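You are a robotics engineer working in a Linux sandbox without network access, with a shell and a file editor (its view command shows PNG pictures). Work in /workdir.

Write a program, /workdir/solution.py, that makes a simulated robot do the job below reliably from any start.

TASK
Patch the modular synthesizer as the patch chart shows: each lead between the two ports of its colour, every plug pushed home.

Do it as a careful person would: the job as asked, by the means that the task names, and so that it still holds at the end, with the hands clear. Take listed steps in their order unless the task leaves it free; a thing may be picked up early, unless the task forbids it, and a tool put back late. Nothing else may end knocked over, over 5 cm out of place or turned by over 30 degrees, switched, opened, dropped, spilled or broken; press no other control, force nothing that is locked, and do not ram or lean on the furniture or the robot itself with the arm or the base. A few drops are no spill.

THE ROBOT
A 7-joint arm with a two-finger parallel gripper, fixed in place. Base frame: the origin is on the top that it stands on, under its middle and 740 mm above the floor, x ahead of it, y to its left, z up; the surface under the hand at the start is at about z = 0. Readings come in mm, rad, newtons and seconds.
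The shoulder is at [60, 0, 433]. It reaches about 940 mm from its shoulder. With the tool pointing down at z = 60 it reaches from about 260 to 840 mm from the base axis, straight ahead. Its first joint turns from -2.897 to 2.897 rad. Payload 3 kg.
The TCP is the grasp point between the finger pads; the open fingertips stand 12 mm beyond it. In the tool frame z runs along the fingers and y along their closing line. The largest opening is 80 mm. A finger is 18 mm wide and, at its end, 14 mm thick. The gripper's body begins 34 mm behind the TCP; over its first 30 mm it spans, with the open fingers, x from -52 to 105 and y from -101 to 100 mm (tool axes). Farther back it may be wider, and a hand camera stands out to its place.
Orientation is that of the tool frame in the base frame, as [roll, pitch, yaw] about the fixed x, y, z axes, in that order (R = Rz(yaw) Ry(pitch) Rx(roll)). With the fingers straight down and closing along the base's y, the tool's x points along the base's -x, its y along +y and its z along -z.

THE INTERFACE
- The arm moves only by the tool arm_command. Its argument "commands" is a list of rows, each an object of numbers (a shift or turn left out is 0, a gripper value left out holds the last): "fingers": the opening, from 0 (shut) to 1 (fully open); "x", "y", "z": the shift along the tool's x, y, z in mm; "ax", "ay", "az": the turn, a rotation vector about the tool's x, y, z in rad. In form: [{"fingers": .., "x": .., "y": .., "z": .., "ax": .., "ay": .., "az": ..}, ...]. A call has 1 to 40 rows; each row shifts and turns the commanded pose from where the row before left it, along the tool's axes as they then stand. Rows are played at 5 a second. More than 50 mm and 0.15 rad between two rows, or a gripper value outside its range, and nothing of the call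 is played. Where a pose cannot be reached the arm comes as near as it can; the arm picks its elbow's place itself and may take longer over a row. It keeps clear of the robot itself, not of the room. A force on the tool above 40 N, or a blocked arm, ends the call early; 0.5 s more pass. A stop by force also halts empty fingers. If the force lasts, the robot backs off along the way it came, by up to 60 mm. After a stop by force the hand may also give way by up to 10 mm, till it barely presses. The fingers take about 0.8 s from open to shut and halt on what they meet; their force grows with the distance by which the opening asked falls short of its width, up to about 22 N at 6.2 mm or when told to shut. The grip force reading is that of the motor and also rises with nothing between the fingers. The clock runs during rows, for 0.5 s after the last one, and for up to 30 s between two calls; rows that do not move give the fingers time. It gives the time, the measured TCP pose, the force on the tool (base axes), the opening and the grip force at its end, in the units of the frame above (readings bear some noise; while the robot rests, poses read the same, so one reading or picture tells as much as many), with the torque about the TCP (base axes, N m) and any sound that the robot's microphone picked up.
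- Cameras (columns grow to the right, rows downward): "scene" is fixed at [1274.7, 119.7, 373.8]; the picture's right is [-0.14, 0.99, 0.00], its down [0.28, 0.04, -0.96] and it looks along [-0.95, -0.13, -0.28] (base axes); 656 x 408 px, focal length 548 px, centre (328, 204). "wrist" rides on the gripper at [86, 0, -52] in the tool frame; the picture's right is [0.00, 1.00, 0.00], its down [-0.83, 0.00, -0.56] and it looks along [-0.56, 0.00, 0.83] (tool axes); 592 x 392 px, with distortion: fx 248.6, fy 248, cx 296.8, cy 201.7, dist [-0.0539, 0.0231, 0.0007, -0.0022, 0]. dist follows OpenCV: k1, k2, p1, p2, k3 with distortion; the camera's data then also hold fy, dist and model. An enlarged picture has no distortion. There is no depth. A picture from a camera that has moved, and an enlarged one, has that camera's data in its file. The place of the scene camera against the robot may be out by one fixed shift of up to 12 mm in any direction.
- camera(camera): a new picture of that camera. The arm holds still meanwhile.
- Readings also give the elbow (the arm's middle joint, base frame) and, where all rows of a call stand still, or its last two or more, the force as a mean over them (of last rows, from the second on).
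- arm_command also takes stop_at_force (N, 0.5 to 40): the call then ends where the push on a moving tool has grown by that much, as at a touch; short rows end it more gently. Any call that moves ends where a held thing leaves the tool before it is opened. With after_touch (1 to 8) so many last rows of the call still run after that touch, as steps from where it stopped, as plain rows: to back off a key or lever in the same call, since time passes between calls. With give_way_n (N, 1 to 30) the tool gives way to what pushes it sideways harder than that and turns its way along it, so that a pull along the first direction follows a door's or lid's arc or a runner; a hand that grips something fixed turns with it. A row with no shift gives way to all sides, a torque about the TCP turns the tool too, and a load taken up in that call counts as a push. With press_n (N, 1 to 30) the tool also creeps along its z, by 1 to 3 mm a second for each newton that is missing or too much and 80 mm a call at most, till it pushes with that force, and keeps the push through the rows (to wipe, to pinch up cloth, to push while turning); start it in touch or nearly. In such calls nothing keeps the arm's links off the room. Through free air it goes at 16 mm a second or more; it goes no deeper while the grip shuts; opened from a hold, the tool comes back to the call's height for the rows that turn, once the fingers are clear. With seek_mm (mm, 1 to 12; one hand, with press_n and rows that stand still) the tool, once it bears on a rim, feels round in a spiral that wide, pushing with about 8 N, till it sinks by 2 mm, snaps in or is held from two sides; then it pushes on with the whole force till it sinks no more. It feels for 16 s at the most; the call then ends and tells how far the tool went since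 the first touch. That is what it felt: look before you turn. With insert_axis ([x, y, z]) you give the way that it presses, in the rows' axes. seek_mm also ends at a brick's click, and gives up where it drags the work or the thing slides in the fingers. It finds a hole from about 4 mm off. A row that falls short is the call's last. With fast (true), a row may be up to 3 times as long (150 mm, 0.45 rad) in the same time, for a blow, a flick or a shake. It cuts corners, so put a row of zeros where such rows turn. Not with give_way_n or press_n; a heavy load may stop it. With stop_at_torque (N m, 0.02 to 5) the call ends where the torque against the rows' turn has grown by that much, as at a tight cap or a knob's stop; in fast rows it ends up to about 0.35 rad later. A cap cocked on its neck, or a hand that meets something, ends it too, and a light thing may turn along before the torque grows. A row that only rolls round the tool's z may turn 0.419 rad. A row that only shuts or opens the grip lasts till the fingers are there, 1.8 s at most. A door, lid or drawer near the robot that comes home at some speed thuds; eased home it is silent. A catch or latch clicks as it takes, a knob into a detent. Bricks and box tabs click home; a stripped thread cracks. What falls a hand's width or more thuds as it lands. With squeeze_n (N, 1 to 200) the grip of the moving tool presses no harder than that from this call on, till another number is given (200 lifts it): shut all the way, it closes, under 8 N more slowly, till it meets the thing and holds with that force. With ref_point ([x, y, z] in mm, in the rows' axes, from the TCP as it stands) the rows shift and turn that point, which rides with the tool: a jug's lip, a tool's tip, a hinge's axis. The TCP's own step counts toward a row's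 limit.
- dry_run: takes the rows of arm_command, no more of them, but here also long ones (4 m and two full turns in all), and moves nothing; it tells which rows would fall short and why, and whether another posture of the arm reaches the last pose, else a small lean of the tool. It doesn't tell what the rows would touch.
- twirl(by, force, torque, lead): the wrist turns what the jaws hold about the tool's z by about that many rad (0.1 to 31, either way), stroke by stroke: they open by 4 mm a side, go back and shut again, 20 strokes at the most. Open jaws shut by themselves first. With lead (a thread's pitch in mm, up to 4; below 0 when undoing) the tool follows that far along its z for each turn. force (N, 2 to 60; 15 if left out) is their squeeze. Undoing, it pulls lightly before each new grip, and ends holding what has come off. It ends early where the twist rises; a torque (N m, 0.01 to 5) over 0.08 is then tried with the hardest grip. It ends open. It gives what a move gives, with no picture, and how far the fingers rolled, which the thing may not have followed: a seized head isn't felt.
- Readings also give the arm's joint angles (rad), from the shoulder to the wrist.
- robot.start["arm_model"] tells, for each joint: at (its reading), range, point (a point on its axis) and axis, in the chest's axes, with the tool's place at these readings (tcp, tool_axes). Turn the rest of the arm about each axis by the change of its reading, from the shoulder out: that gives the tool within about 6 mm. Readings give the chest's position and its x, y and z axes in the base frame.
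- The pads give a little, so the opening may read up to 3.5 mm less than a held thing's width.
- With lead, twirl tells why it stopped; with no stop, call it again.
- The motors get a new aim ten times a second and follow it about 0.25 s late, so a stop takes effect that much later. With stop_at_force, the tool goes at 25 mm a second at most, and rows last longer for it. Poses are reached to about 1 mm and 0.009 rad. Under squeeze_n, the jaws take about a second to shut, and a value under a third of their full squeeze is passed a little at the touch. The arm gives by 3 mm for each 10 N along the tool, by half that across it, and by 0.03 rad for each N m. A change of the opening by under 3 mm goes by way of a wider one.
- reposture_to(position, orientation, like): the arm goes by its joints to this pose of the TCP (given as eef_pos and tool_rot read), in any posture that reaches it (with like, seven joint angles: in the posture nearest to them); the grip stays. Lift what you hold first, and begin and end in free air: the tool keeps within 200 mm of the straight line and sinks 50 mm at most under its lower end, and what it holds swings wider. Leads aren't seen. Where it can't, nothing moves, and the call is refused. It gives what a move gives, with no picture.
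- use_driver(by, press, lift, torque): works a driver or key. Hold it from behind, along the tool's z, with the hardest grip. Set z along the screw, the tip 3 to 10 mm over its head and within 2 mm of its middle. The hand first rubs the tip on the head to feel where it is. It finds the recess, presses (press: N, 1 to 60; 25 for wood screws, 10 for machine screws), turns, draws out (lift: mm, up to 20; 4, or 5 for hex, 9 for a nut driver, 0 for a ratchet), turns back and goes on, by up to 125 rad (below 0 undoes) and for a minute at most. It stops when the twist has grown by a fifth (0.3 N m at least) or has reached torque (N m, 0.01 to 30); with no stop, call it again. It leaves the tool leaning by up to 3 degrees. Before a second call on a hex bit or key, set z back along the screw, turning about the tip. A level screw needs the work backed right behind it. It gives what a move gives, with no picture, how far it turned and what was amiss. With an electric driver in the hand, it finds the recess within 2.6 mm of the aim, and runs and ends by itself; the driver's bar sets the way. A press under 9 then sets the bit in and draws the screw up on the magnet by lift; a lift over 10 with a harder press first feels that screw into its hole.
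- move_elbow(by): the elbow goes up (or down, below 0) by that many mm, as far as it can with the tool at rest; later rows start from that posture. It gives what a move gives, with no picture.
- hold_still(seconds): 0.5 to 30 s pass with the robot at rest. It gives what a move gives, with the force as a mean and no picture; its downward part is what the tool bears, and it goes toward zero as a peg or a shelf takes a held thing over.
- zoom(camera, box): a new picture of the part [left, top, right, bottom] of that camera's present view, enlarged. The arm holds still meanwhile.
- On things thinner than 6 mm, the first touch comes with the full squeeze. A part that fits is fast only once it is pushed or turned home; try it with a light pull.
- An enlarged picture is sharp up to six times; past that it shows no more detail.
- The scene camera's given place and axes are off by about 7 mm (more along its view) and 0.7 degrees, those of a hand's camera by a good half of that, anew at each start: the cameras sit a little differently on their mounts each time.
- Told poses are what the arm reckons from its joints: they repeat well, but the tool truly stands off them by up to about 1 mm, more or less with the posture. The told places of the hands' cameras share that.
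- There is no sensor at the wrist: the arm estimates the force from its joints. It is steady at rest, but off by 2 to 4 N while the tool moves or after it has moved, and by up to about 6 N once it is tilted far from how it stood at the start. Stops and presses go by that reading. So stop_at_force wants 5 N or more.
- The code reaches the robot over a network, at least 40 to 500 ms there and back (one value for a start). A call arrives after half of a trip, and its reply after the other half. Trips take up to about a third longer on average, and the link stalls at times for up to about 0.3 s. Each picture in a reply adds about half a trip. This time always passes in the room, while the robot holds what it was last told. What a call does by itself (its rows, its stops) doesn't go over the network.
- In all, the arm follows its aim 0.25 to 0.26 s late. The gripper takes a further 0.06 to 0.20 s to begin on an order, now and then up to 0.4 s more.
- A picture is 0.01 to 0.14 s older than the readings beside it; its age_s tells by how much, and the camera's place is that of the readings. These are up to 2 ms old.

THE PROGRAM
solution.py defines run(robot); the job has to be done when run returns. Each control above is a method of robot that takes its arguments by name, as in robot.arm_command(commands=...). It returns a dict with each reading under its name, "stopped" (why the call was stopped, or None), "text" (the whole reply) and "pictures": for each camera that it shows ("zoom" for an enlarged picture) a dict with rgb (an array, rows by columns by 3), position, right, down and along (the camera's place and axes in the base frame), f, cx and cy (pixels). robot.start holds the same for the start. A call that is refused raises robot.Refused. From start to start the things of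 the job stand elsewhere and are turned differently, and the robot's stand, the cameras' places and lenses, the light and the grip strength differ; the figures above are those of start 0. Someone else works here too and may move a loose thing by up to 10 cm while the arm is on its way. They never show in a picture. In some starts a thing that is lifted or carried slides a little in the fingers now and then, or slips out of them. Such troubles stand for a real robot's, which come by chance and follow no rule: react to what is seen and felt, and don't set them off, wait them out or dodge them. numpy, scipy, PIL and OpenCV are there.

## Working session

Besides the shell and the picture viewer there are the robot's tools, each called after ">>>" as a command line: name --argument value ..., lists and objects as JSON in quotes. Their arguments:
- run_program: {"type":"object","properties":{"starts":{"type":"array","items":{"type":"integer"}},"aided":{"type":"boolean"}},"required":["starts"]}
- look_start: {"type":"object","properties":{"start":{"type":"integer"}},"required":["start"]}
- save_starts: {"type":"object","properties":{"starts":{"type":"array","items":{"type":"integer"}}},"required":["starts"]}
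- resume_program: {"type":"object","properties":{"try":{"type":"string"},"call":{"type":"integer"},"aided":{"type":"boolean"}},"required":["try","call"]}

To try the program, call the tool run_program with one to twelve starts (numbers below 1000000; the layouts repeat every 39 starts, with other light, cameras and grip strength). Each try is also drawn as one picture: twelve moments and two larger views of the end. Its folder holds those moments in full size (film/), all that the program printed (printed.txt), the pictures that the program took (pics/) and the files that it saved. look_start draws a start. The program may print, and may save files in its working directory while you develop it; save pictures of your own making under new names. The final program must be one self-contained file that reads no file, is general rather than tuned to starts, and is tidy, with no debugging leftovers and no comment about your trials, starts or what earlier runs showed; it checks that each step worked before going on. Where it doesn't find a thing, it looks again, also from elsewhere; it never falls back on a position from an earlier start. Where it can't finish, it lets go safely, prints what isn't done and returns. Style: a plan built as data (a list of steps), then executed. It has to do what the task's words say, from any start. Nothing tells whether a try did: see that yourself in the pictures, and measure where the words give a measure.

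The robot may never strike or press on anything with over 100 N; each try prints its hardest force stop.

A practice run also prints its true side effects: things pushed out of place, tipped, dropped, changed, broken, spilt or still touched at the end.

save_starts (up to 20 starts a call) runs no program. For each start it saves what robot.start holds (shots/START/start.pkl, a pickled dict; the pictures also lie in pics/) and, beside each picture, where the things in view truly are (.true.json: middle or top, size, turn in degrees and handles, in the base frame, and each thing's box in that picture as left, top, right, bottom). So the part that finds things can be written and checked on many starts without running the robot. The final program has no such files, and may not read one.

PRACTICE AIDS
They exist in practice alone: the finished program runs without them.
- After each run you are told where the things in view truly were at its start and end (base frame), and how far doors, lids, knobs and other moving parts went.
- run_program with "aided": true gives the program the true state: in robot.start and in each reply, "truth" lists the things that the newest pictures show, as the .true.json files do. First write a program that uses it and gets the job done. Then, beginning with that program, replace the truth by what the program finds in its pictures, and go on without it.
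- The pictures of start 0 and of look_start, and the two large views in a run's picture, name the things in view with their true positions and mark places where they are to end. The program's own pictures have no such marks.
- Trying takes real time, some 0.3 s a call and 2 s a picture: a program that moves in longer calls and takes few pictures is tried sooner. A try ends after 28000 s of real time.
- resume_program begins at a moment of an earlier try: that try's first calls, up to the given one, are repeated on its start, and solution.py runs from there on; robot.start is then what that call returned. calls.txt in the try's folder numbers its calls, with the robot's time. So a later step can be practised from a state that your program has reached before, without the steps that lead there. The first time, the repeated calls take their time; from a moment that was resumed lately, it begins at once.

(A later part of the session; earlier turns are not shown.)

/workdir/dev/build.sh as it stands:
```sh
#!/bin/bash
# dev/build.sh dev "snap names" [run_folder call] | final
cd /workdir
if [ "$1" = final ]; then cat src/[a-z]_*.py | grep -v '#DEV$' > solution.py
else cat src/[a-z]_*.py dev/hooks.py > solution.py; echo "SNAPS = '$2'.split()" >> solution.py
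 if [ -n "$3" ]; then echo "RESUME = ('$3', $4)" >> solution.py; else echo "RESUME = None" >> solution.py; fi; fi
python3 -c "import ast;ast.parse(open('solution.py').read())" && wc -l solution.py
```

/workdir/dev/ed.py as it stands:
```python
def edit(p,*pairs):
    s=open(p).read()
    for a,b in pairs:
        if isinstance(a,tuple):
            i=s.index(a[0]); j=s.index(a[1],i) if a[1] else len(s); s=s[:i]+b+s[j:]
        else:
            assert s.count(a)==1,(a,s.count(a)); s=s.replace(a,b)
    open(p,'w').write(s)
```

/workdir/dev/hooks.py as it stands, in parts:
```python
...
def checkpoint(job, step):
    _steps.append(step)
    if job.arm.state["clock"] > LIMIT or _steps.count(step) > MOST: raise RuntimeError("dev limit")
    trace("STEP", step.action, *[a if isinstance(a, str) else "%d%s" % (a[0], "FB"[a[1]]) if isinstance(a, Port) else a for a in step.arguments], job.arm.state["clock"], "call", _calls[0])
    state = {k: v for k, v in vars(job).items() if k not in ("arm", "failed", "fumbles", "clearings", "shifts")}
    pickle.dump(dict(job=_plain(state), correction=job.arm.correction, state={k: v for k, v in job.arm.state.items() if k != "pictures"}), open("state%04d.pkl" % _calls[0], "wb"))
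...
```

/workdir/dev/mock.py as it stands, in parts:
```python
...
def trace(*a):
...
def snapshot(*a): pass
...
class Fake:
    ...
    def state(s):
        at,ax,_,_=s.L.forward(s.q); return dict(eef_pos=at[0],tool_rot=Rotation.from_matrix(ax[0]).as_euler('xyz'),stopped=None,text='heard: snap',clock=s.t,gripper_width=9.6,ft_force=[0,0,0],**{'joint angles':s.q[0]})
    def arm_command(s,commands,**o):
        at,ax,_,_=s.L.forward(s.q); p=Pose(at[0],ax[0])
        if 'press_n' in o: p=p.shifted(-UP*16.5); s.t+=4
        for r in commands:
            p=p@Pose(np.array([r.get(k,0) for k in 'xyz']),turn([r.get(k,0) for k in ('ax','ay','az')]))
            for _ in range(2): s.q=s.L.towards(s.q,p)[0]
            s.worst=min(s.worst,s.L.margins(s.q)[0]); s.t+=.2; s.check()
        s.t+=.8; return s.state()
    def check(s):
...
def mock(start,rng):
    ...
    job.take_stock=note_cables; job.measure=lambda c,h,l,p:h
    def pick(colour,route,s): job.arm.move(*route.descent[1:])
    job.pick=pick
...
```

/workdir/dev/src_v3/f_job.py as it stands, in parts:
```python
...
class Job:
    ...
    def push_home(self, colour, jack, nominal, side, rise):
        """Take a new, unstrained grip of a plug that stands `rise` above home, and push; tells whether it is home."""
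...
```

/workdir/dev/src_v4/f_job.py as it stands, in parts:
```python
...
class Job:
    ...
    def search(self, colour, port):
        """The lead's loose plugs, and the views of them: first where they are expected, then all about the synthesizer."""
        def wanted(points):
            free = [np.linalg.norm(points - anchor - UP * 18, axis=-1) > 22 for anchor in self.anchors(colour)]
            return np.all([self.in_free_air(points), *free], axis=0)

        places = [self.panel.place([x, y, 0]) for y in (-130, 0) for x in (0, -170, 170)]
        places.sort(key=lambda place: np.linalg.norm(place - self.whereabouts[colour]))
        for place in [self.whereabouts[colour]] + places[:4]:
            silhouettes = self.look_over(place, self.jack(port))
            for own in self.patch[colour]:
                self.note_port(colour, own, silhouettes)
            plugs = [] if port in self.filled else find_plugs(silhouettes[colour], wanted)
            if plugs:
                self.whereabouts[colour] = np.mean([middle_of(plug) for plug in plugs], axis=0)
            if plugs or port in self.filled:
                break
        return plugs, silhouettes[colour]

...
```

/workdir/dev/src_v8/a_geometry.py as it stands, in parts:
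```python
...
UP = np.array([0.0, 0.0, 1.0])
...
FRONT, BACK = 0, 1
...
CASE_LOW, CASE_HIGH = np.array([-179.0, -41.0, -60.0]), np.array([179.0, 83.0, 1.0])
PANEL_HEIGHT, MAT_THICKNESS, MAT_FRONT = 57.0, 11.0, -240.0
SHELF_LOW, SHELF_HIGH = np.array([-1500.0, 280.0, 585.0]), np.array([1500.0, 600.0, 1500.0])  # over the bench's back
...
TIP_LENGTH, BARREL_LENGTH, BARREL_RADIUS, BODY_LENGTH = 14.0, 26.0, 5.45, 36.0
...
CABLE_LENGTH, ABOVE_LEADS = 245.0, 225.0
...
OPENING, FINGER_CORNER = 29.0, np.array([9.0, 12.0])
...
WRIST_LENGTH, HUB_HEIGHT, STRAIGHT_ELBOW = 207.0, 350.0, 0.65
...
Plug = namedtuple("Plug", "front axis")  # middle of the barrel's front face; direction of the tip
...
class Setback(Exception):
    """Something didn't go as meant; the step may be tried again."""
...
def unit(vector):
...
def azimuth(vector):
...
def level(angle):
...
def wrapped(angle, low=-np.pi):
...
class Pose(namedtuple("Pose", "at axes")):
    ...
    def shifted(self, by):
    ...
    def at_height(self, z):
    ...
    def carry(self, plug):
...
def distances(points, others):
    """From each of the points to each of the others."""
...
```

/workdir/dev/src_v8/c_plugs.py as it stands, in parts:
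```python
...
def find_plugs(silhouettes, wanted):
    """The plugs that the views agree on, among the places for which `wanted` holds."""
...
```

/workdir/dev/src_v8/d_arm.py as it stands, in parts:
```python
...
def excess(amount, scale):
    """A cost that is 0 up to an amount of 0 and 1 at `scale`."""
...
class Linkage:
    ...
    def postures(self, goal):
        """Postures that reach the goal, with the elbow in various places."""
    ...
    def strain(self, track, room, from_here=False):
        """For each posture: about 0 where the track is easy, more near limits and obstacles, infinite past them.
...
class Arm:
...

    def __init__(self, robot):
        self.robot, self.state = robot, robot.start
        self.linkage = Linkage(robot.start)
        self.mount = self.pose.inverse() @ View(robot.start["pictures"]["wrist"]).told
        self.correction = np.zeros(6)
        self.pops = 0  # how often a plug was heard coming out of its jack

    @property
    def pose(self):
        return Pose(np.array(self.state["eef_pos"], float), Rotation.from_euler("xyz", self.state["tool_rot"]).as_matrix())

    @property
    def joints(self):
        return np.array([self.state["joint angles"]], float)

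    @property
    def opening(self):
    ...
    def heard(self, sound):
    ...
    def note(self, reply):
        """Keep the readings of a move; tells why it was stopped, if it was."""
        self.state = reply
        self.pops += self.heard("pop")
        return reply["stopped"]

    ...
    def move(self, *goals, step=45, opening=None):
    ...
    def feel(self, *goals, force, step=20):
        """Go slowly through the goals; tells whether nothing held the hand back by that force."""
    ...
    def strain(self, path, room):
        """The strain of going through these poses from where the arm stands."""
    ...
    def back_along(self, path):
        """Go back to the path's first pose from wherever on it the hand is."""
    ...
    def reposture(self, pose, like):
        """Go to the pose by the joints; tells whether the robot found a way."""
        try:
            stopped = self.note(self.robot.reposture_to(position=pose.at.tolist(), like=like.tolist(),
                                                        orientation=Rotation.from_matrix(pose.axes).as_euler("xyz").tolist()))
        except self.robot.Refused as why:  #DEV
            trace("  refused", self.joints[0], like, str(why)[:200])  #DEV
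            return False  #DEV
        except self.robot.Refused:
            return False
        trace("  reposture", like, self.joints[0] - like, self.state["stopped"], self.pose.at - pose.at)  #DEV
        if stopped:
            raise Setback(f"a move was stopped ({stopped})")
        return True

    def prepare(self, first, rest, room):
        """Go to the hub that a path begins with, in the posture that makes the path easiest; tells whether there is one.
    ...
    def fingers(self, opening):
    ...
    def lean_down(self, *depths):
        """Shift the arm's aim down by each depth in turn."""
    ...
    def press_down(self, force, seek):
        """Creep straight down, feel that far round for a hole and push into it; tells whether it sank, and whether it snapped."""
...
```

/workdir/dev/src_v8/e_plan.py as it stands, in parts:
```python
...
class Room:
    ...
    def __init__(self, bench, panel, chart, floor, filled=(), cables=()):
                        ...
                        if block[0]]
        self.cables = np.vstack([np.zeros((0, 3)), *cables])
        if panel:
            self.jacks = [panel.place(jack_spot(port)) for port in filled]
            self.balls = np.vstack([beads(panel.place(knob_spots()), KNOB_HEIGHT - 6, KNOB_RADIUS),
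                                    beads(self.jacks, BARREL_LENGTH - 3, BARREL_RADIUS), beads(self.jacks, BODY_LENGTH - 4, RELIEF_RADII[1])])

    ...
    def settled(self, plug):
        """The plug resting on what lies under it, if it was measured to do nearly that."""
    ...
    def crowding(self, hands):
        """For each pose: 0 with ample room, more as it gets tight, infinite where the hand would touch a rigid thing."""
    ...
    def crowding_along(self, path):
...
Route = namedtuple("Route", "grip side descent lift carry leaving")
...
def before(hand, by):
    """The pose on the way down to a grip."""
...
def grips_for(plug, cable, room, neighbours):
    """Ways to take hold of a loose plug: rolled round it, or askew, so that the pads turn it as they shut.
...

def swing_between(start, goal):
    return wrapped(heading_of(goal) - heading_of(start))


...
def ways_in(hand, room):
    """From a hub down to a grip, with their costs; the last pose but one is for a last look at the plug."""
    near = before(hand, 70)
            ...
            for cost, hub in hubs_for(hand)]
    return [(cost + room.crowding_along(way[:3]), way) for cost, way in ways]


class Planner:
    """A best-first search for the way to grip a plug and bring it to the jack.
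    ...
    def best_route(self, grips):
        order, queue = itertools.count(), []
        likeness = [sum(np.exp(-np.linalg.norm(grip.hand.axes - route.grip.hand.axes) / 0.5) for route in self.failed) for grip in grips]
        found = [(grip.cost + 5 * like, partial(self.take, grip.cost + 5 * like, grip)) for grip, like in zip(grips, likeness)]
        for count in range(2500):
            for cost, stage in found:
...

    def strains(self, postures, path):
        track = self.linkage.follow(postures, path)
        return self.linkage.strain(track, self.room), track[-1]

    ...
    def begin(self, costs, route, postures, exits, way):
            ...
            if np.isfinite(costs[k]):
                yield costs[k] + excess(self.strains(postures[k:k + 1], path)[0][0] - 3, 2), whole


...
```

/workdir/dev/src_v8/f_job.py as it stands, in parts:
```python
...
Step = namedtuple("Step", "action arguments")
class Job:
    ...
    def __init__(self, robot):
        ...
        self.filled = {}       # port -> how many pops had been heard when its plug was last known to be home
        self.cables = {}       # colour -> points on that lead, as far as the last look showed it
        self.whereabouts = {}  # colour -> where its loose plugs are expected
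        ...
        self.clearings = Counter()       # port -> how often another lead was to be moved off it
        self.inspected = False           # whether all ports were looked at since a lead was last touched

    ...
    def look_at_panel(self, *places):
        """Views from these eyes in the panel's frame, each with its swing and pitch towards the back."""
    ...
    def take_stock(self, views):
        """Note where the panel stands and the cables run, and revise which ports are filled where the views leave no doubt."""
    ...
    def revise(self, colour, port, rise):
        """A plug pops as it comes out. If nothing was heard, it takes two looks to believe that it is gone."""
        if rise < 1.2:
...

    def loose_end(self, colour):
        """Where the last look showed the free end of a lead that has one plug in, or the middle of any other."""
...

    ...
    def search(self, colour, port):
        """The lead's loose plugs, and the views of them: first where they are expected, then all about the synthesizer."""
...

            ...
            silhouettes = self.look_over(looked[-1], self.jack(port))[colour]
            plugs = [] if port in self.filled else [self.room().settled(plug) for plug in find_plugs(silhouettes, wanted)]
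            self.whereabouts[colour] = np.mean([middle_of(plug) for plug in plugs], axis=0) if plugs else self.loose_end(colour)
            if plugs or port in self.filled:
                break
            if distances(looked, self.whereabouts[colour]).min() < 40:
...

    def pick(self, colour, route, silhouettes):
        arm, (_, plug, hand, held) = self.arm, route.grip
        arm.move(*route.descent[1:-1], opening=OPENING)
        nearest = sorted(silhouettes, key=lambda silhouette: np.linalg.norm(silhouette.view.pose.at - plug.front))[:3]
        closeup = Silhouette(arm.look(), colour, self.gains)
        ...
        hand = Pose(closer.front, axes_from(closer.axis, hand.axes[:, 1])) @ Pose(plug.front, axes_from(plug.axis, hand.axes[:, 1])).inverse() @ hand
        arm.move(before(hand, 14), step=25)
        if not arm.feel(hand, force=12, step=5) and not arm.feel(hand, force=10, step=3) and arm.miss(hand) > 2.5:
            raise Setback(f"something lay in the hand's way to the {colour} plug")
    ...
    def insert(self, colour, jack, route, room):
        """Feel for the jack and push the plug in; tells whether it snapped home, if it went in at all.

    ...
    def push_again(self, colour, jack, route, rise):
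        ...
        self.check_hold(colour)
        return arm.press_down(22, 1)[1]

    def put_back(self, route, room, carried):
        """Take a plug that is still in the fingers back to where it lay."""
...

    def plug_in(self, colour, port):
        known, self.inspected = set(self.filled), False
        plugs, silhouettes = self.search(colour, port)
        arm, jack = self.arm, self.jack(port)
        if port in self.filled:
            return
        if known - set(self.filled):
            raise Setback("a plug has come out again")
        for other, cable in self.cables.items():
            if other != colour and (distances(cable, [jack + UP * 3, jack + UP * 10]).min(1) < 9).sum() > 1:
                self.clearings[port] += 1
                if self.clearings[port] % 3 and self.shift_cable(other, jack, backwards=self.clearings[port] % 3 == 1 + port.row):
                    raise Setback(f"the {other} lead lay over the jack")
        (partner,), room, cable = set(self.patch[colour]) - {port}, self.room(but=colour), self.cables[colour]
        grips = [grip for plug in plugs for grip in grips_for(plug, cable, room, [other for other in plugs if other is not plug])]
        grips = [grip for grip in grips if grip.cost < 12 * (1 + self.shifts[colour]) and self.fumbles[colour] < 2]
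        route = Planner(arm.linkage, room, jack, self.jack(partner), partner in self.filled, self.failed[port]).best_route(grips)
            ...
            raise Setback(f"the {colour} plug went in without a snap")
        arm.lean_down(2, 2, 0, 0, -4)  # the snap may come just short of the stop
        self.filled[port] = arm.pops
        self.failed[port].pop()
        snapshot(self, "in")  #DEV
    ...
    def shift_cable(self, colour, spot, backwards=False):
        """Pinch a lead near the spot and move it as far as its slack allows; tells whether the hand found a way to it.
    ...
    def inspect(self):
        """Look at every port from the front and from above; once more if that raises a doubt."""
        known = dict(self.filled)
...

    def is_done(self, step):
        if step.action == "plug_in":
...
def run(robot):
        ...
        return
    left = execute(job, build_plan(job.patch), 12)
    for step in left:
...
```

View /tmp/m.png

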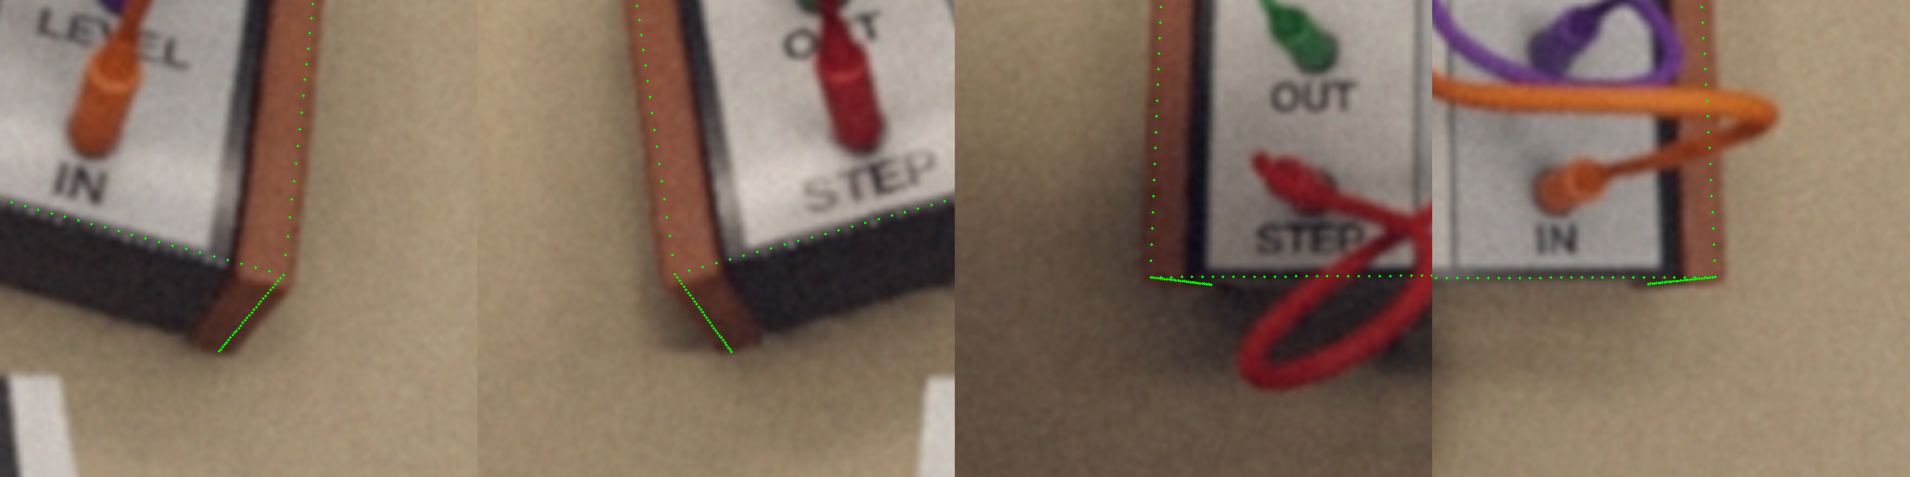

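```bash
cd /workdir && python3 - <<'EOF'
exec(open('dev/ed.py').read())
edit('src/a_geometry.py',
("PANEL_HEIGHT, MAT_THICKNESS,","CHEEK_BOXES = (((-181, -43, -60), (-169, 85, 4)), ((169, -43, -60), (181, 85, 4)))\nPANEL_HEIGHT, MAT_THICKNESS,"))
edit('src/e_plan.py',
("""        if panel:
            self.jacks""","""        if panel:
            self.blocks += [(panel, low, high) for low, high in CHEEK_BOXES]
            self.jacks"""),
("""    return [(cost + room.crowding_along(way[:3]), way) for cost, way in ways]
""","""    descending = room.crowding([before(hand, by) for by in (12, 22, 35, 50)]).max()
    return [(cost + max(room.crowding_along(way[:3]), descending), way) for cost, way in ways]
"""),
("        return self.linkage.strain(track, self.room), track[-1]","        return 0.6 * self.linkage.strain(track, self.room), track[-1]"),
("excess(self.strains(postures[k:k + 1], path)[0][0] - 3, 2)","excess(self.strains(postures[k:k + 1], path)[0][0] - 2, 1.5)"))
edit('src/d_arm.py',
("self.pops = 0  # how often a plug was heard coming out of its jack","self.pops = self.snaps = 0  # how often a plug was heard coming out or falling, and going home"),
("""        self.pops += self.heard("pop")
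""","""        self.pops += self.heard("pop") or self.heard("thud")
        self.snaps += self.heard("snap")
"""))
edit('src/f_job.py',
("""        self.cables = {}       #""","""        self.standing = {}     # port -> how far above home a plug seems to stand that wasn't heard to snap in
        self.cables = {}       #"""),
("""        self.inspected = False           #""","""        self.pushes = Counter()          # port -> how often its standing plug was pushed without a snap
        self.inspected = False           #"""),
(("""        \"\"\"A plug pops as it comes out.""","    def loose_end"),
"""        \"\"\"A plug snaps as it goes home and pops as it comes out. Without those sounds, it takes two pushes or two looks.\"\"\"
        known = self.filled.get(port)
        if rise < 1.2 and (known is not None or self.pushes[port] > 1):
            self.filled[port] = self.arm.pops
        elif known is None or rise > 2.8 and known < self.arm.pops:
            if known is not None: trace("UNFILLED", colour, port, rise)  #DEV
            self.standing[port] = rise
            if self.filled.pop(port, None) is not None:
                self.whereabouts[colour] = self.jack(port)
        elif rise == np.inf:
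            trace("DOUBT", colour, port)  #DEV
            self.filled[port] = -1

"""),
("""            plugs = [] if port in self.filled else [self.room().settled(plug) for plug in find_plugs(silhouettes, wanted)]
""","""            if port in self.filled or self.stands_in(port):
                return [], silhouettes
            plugs = [self.room().settled(plug) for plug in find_plugs(silhouettes, wanted)]
"""),
("            if plugs or port in self.filled:\n","            if plugs:\n"),
("""    @property
    def backwards""","""    def stands_in(self, port):
        return self.standing.get(port, np.inf) < TIP_LENGTH - 4

    @property
    def backwards"""),
("""    def pick(self, colour, route, silhouettes):
        arm, (_, plug, hand, held) = self.arm, route.grip
        arm.move(*route.descent[1:-1], opening=OPENING)
""","""    def pick(self, colour, grip, descent, silhouettes):
        arm, (_, plug, hand, held) = self.arm, grip
        arm.move(*descent[1:-1], opening=OPENING)
"""),
("""        arm.move(before(hand, 14), step=25)
        if not arm.feel(hand, force=12, step=5)""","""        arm.move(before(hand, 28), step=25)
        if not arm.feel(hand, force=12, step=5)"""),
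(("    def put_back(self","    def plug_in(self"),
'''    def push_home(self, colour, port, silhouettes):
        """Take hold of a plug that stands in its jack, from the side with the most room, and push it."""
        arm, room = self.arm, self.room(but=colour)
        plug = Plug(self.jack(port) + UP * max(self.standing.pop(port), 0), -UP)
        grips = [grip for grip in grips_for(plug, self.cables[colour], room, []) if np.isfinite(grip.cost)]
        for grip in sorted(grips, key=lambda grip: grip.cost + 5 * likeness(grip, self.failed[port]))[:25]:
            cost, descent = min(ways_in(grip.hand, room), key=lambda way: way[0])
            if np.isfinite(cost) and arm.prepare(descent, [], room):
                trace("push_home", "slant %.0f" % np.degrees(np.arctan2(grip.held.axis[0], grip.held.axis[2])), "lean %.0f" % np.degrees(wrapped(azimuth(-grip.hand.axes[:, 2]) - self.backwards)), grip.cost, cost)  #DEV
                self.failed[port].append(Route(grip, level(azimuth(-grip.hand.axes[:, 2])), descent, [], [], []))
                self.pick(colour, grip, descent, silhouettes)
                self.pushes[port] += 1
                return arm.press_down(22, 1)
        raise Setback(f"the {colour} plug stands where it can't be reached")

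    def swing_over(self, path, rest, room):
        """Go to the path's hub with a lead hanging from the fingers; higher up, if the robot finds no way for it."""
        arm, higher = self.arm, HUB_HEIGHT + 80
        if arm.prepare(path, rest, room):
            return True
        if np.isfinite(arm.strain([arm.pose.at_height(higher)], room)):
            arm.move(arm.pose.at_height(higher))
        return arm.prepare([path[0].at_height(higher)] + path, rest, room)

    def put_back(self, route, room, carried):
        """Take a plug that is still in the fingers back to where it lay."""
        arm = self.arm
        arm.fingers(0)
        if arm.opening < 2:
            return
        if carried:
            arm.back_along(route.carry)
        if route.lift and arm.pose.at[2] > ABOVE_LEADS + 30 and not self.swing_over(route.lift[::-1], [], room) and carried:
            return arm.move(*route.carry[:3], route.carry[2].shifted(-UP * 90), step=20)
        arm.back_along([route.grip.hand.shifted(UP * 4)] + (route.lift or route.carry))

    def bring(self, colour, jack, route, room):
        """Carry the gripped plug to the jack and insert it, or else put it back."""
        arm, carried = self.arm, False
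        try:
            if route.lift:
                arm.move(*route.lift, step=30)
                carried = self.swing_over(route.carry + route.leaving[:1], route.leaving[1:], room)
                if not carried:
                    raise Setback("the way to the jack is out of reach")
                arm.move(*route.carry[:2], step=25)
            snapshot(self, "carry")  #DEV
            arm.move(*route.carry[2 if route.lift else 0:], step=18)
            self.insert(colour, jack, route, room)
        except Setback as setback:  #DEV
            trace("TROUBLE", setback)  #DEV
            snapshot(self, "setback")  #DEV
            self.put_back(route, room, carried)  #DEV
            raise  #DEV
        except Setback:
            self.put_back(route, room, carried)
            raise

    def clear_jack(self, colour, port):
        """Move other leads off the jack, backwards and forwards by turns; every third time, let them be."""
        jack = self.jack(port)
        for other, cable in self.cables.items():
            if other != colour and (distances(cable, [jack + UP * 3, jack + UP * 10]).min(1) < 9).sum() > 1:
                self.clearings[port] += 1
                if self.clearings[port] % 3 and self.shift_cable(other, jack, backwards=self.clearings[port] % 3 == 1 + port.row):
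                    raise Setback(f"the {other} lead lay over the jack")

    def fetch(self, colour, port, plugs, silhouettes):
        """Plan a route for one of the loose plugs and follow it into the jack; with no route, lay the lead anew."""
        arm, jack = self.arm, self.jack(port)
        (partner,), room, cable = set(self.patch[colour]) - {port}, self.room(but=colour), self.cables[colour]
        grips = [grip for plug in plugs for grip in grips_for(plug, cable, room, [other for other in plugs if other is not plug])]
        grips = [grip for grip in grips if grip.cost < 12 * (1 + self.shifts[colour]) and self.fumbles[colour] < 2]
        route = Planner(arm.linkage, room, jack, self.jack(partner), partner in self.filled, self.failed[port]).best_route(grips)
        if route is None:
            self.fumbles[colour] = 0
            self.shifts[colour] += 1
            self.shift_cable(colour, self.loose_end(colour))
            raise Setback(f"no {colour} plug lay where it could be taken")
        self.failed[port].append(route)
        ahead = (route.descent, route.lift) if route.lift else (route.descent + route.carry + route.leaving[:1], route.leaving[1:])
        if not arm.prepare(*ahead, room):
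            raise Setback("the way to the plug is out of reach")
        self.fumbles[colour] += 1
        self.pick(colour, route.grip, route.descent, silhouettes)
        self.fumbles[colour] = self.pushes[port] = 0
        self.bring(colour, jack, route, room)
        if route.lift:
            self.whereabouts[colour] = jack + unit((route.carry[2].at - route.side * 55 - jack) * [1, 1, 0]) * 150

'''),
(("    def plug_in(self","        arm.lean_down(2, 2"),
'''    def plug_in(self, colour, port):
        arm, known, self.inspected = self.arm, set(self.filled), False
        plugs, silhouettes = self.search(colour, port)
        if port in self.filled:
            return
        if known - set(self.filled):
            raise Setback("a plug has come out again")
        snaps = arm.snaps
        if self.stands_in(port):
            self.push_home(colour, port, silhouettes)
        else:
            self.clear_jack(colour, port)
            self.fetch(colour, port, plugs, silhouettes)
        if arm.snaps == snaps:
            raise Setback(f"the {colour} plug went in without a snap")
'''),
("        self.filled[port] = arm.pops\n        self.failed","        self.filled[port], self.standing[port] = arm.pops, np.inf\n        self.failed"),
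("Feel for the jack and push the plug in; tells whether it snapped home, if it went in at all.","Feel for the jack and push the plug in."),
("                return True\n            stands","                return\n            stands"),
("        return arm.press_down(22, 1)[1]\n","        arm.press_down(22, 1)\n"),
(("""        \"\"\"Look at every port from""","    def is_done"),
'''        """Look at every port from the front and from above. A plug that a second look leaves in doubt is taken to be out."""
        doubted = [port for port, pops in self.filled.items() if pops < 0]
        aside = 25 if doubted else 0
        self.take_stock(self.look_at_panel(*(((x + aside, y, z), swing, pitch) for x, y, z, swing, pitch in (
            (130, -130, 190, 0.3, 0.55), (45, -170, 160, 0, 0.75), (-45, -170, 160, 0, 0.75), (-130, -130, 190, -0.3, 0.55),
            (-60, -50, 270, 0, 0.1), (60, -50, 270, 0, 0.1)))))
        self.filled = {port: pops for port, pops in self.filled.items() if pops >= 0 or port not in doubted}
        self.inspected = min(self.filled.values(), default=0) >= 0

'''))
edit('src/e_plan.py',
("""        likeness = [sum(np.exp(-np.linalg.norm(grip.hand.axes - route.grip.hand.axes) / 0.5) for route in self.failed) for grip in grips]
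        found = [(grip.cost + 5 * like, partial(self.take, grip.cost + 5 * like, grip)) for grip, like in zip(grips, likeness)]
""","""        costs = [grip.cost + 5 * likeness(grip, self.failed) for grip in grips]
        found = [(cost, partial(self.take, cost, grip)) for grip, cost in zip(grips, costs)]
"""),
("def swing_between(","""def likeness(grip, routes):
    \"\"\"About how many of the routes have this grip.\"\"\"
    return sum(np.exp(-np.linalg.norm(grip.hand.axes - route.grip.hand.axes) / 0.5) for route in routes)


def swing_between("""))
EOF
sed -i 's/def pick(colour,route,s): job.arm.move(\*route.descent\[1:\])/def pick(colour,grip,descent,s): job.arm.move(*descent[1:])/' dev/mock.py
sed -i 's/"clearings", "shifts")/"clearings", "shifts", "pushes")/' dev/hooks.py
grep -n "def build_plan" -A10 src/f_job.py
```

```text
448:def build_plan(patch):
449-    """A step for each plug: from right to left along the back row, so that no lead blocks a jack behind it."""
450-    plan = []
451-    for colour in sorted(patch, key=lambda colour: max((port.row, port.column) for port in patch[colour]), reverse=True):
452-        ports = sorted(patch[colour], key=lambda port: (port.row, abs(jack_spot(port)[0])), reverse=True)
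453-        plan += [Step("plug_in", (colour, port)) for port in ports]
454-    return plan + [Step("inspect", ())]
455-
456-
457-def execute(job, plan, most_tries):
458-    """Always go on with the plan's first step that isn't done, or has come undone; gives the steps left undone."""
```

```bash
cd /workdir && python3 - <<'EOF'
exec(open('dev/ed.py').read())
edit('src/f_job.py',
("elif known is None or rise > 2.8 and known < self.arm.pops:","elif known is None or known < self.arm.pops:"),
("max(self.standing.pop(port), 0)","max(self.standing[port], 0)"),
("""        if arm.snaps == snaps:
""","""        if arm.snaps == snaps:
            self.standing[port] = 2
"""),
("A plug that a second look leaves in doubt is taken to be out.","A plug that a second look leaves in doubt is to be pushed again."),
("""        self.filled = {port: pops for port, pops in self.filled.items() if pops >= 0 or port not in doubted}
""","""        for port in [port for port, pops in self.filled.items() if pops < self.arm.pops]:
            self.filled[port] = -1
            if port in doubted:
                del self.filled[port]
                self.standing[port] = 0
"""),
(("def build_plan(patch):","    return plan + [Step"),
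'''def build_plan(job):
    """A step for each plug: from right to left along the back row, so that no lead blocks a jack behind it.

    Of two jacks in the front row the one farther from the robot comes first, as the hand has to lean out beside it.
    """
    plan = []
    for colour, ports in sorted(job.patch.items(), key=lambda lead: max((port.row, port.column) for port in lead[1]), reverse=True):
        ports = sorted(ports, key=lambda port: (port.row, port.column if port.row == BACK else np.linalg.norm(job.jack(port))), reverse=True)
        plan += [Step("plug_in", (colour, port)) for port in ports]
'''),
("build_plan(job.patch)","build_plan(job)"))
EOF
sed -i 's/build_plan(job.patch)/build_plan(job)/' dev/mock.py
sed -i "s/s.t+=.8; return s.state()/s.t+=.8; st=s.state(); st['text']='heard: snap' if 'press_n' in o else ''; return st/; s/stopped=None,text='heard: snap'/stopped=None,text=''/" dev/mock.py
for r in runs/025_* runs/029_*; do awk '/STEP inspect/{f=1} f' $r/log.txt | grep '^rises' | grep None; done
(timeout 560 python3 dev/mock.py 10 9 > /tmp/m11.txt 2>&1 &) ; timeout 560 python3 dev/mock.py 4 0 > /tmp/m4.txt 2>&1; sleep 25; cat /tmp/m11.txt /tmp/m4.txt | cut -c1-100 | grep -v ' [2345]F\|3B'
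```

```text
rises orange None -0.8
rises red None -0.2
== start 10
shelf at start 207
survey views 1 3 4 shelf 177
purple 5B    route slant 43 skew 0 lean 40 cost 4.0 grip 1.8 n 143 via [ -35. -163.   74.] [ -6. -29
orange 4B    route slant 43 skew 0 lean 40 cost 7.3 grip 1.8 n 167 via [  18. -156.   74.] [  3. -30
blue   2B    route slant 36 skew 0 lean 40 cost 14.5 grip 7.9 n 258 via [  48. -143.   74.] [  9. -2
       margin 0.13 cpu 12.7
yellow 1B    route slant 43 skew 0 lean 40 cost 14.8 grip 1.8 n 223 via [  48. -143.   74.] [  9. -2
       margin 0.06 cpu 13.7
green  0B    route slant 54 skew 0 lean 30 cost 7.9 grip 2.2 n 280 via [  57. -143.   74.] [ 11. -28
red    1F    route slant 43 skew 0 lean 130 cost 18.2 grip 1.8 n 245 via [ 103. -180.   74.] [ 15. -
       margin 0.12 cpu 13.2
red    0F    route slant -84 skew -0 lean -180 cost 4.1 grip 2.3 n 13 via [  0. -85.  50.] [  0. -30
sim time 581 repostures 26 shelf gap 33
== start 9
shelf at start 191
survey views 1 3 4 shelf 115
purple 5B    route slant 43 skew 0 lean -50 cost 4.9 grip 1.8 n 211 via [   2. -193.   74.] [  0. -3
orange 4B    route slant 43 skew 0 lean -40 cost 12.8 grip 1.8 n 204 via [-167.    7.  120.] [-30.  
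blue   2B    route slant 40 skew 0 lean -40 cost 15.5 grip 3.0 n 224 via [-110. -103.   74.] [-22. -
       margin 0.27 cpu 12.1
yellow 1B    route slant 40 skew 0 lean 110 cost 13.9 grip 3.0 n 230 via [  51. -196.   74.] [  8. -
       margin 0.12 cpu 12.9
green  0B    route slant -54 skew 12 lean 30 cost 18.9 grip 9.9 n 308 via [   4. -150.   74.] [  1. 
       margin 0.12 cpu 14.6
red    1F    route slant 43 skew 0 lean 110 cost 12.3 grip 1.8 n 220 via [  93. -164.   74.] [ 15. -
red    0F    route slant -84 skew 0 lean -180 cost 5.7 grip 4.3 n 16 via [  0. -85.  50.] [  0. -30.
sim time 594 repostures 22 shelf gap 28
== start 4
shelf at start 252
survey views 1 3 4 shelf 89
purple 5B    route slant 43 skew 0 lean 40 cost 3.8 grip 1.8 n 125 via [ -35. -163.   74.] [ -6. -29
orange 4B    route slant 43 skew 0 lean 40 cost 8.9 grip 1.8 n 186 via [ -35. -163.   74.] [ -6. -29
blue   2B    route slant 36 skew 0 lean 40 cost 12.9 grip 7.9 n 234 via [  48. -143.   74.] [  9. -2
yellow 1B    route slant 48 skew 0 lean 40 cost 13.5 grip 1.9 n 256 via [  48. -143.   74.] [  9. -2
       margin 0.11 cpu 14.1
green  0B    route slant 43 skew 0 lean 30 cost 7.1 grip 1.8 n 270 via [  57. -143.   74.] [ 11. -28
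red    1F    route slant 40 skew 0 lean 120 cost 15.3 grip 3.0 n 227 via [  97. -172.   74.] [ 15. -
       margin 0.10 cpu 12.6
red    0F    route slant 54 skew 0 lean -170 cost 2.6 grip 1.3 n 56 via [ 15. -84.  50.] [  5. -30. 
sim time 602 repostures 28 shelf gap 30
== start 0
shelf at start 127
survey views 1 3 4 shelf 106
purple 5B    route slant 43 skew 0 lean -50 cost 5.8 grip 1.8 n 194 via [ -38. -145.   74.] [ -8. -2
orange 4B    route slant 40 skew 0 lean 40 cost 9.6 grip 3.0 n 142 via [ -88. -156.   74.] [-15. -26
blue   2B    route slant 40 skew 0 lean 40 cost 4.9 grip 3.0 n 100 via [ -35. -163.   74.] [ -6. -29
yellow 1B    route slant 40 skew 0 lean 40 cost 4.7 grip 3.0 n 102 via [ -35. -163.   74.] [ -6. -29
green  0B    route slant 43 skew 0 lean 30 cost 3.7 grip 1.8 n 75 via [ -28. -157.   74.] [ -5. -30.
red    0F    route slant 43 skew 0 lean 90 cost 5.1 grip 1.8 n 141 via [  48. -178.   74.] [  8. -29
red    1F    route slant -84 skew -0 lean -180 cost 3.5 grip 2.0 n 77 via [  0. -85.  50.] [  0. -30
sim time 566 repostures 18 shelf gap 35
```

```bash
cd /workdir; dev/build.sh dev "done setback snag aim"
```

```text
1850 solution.py
```

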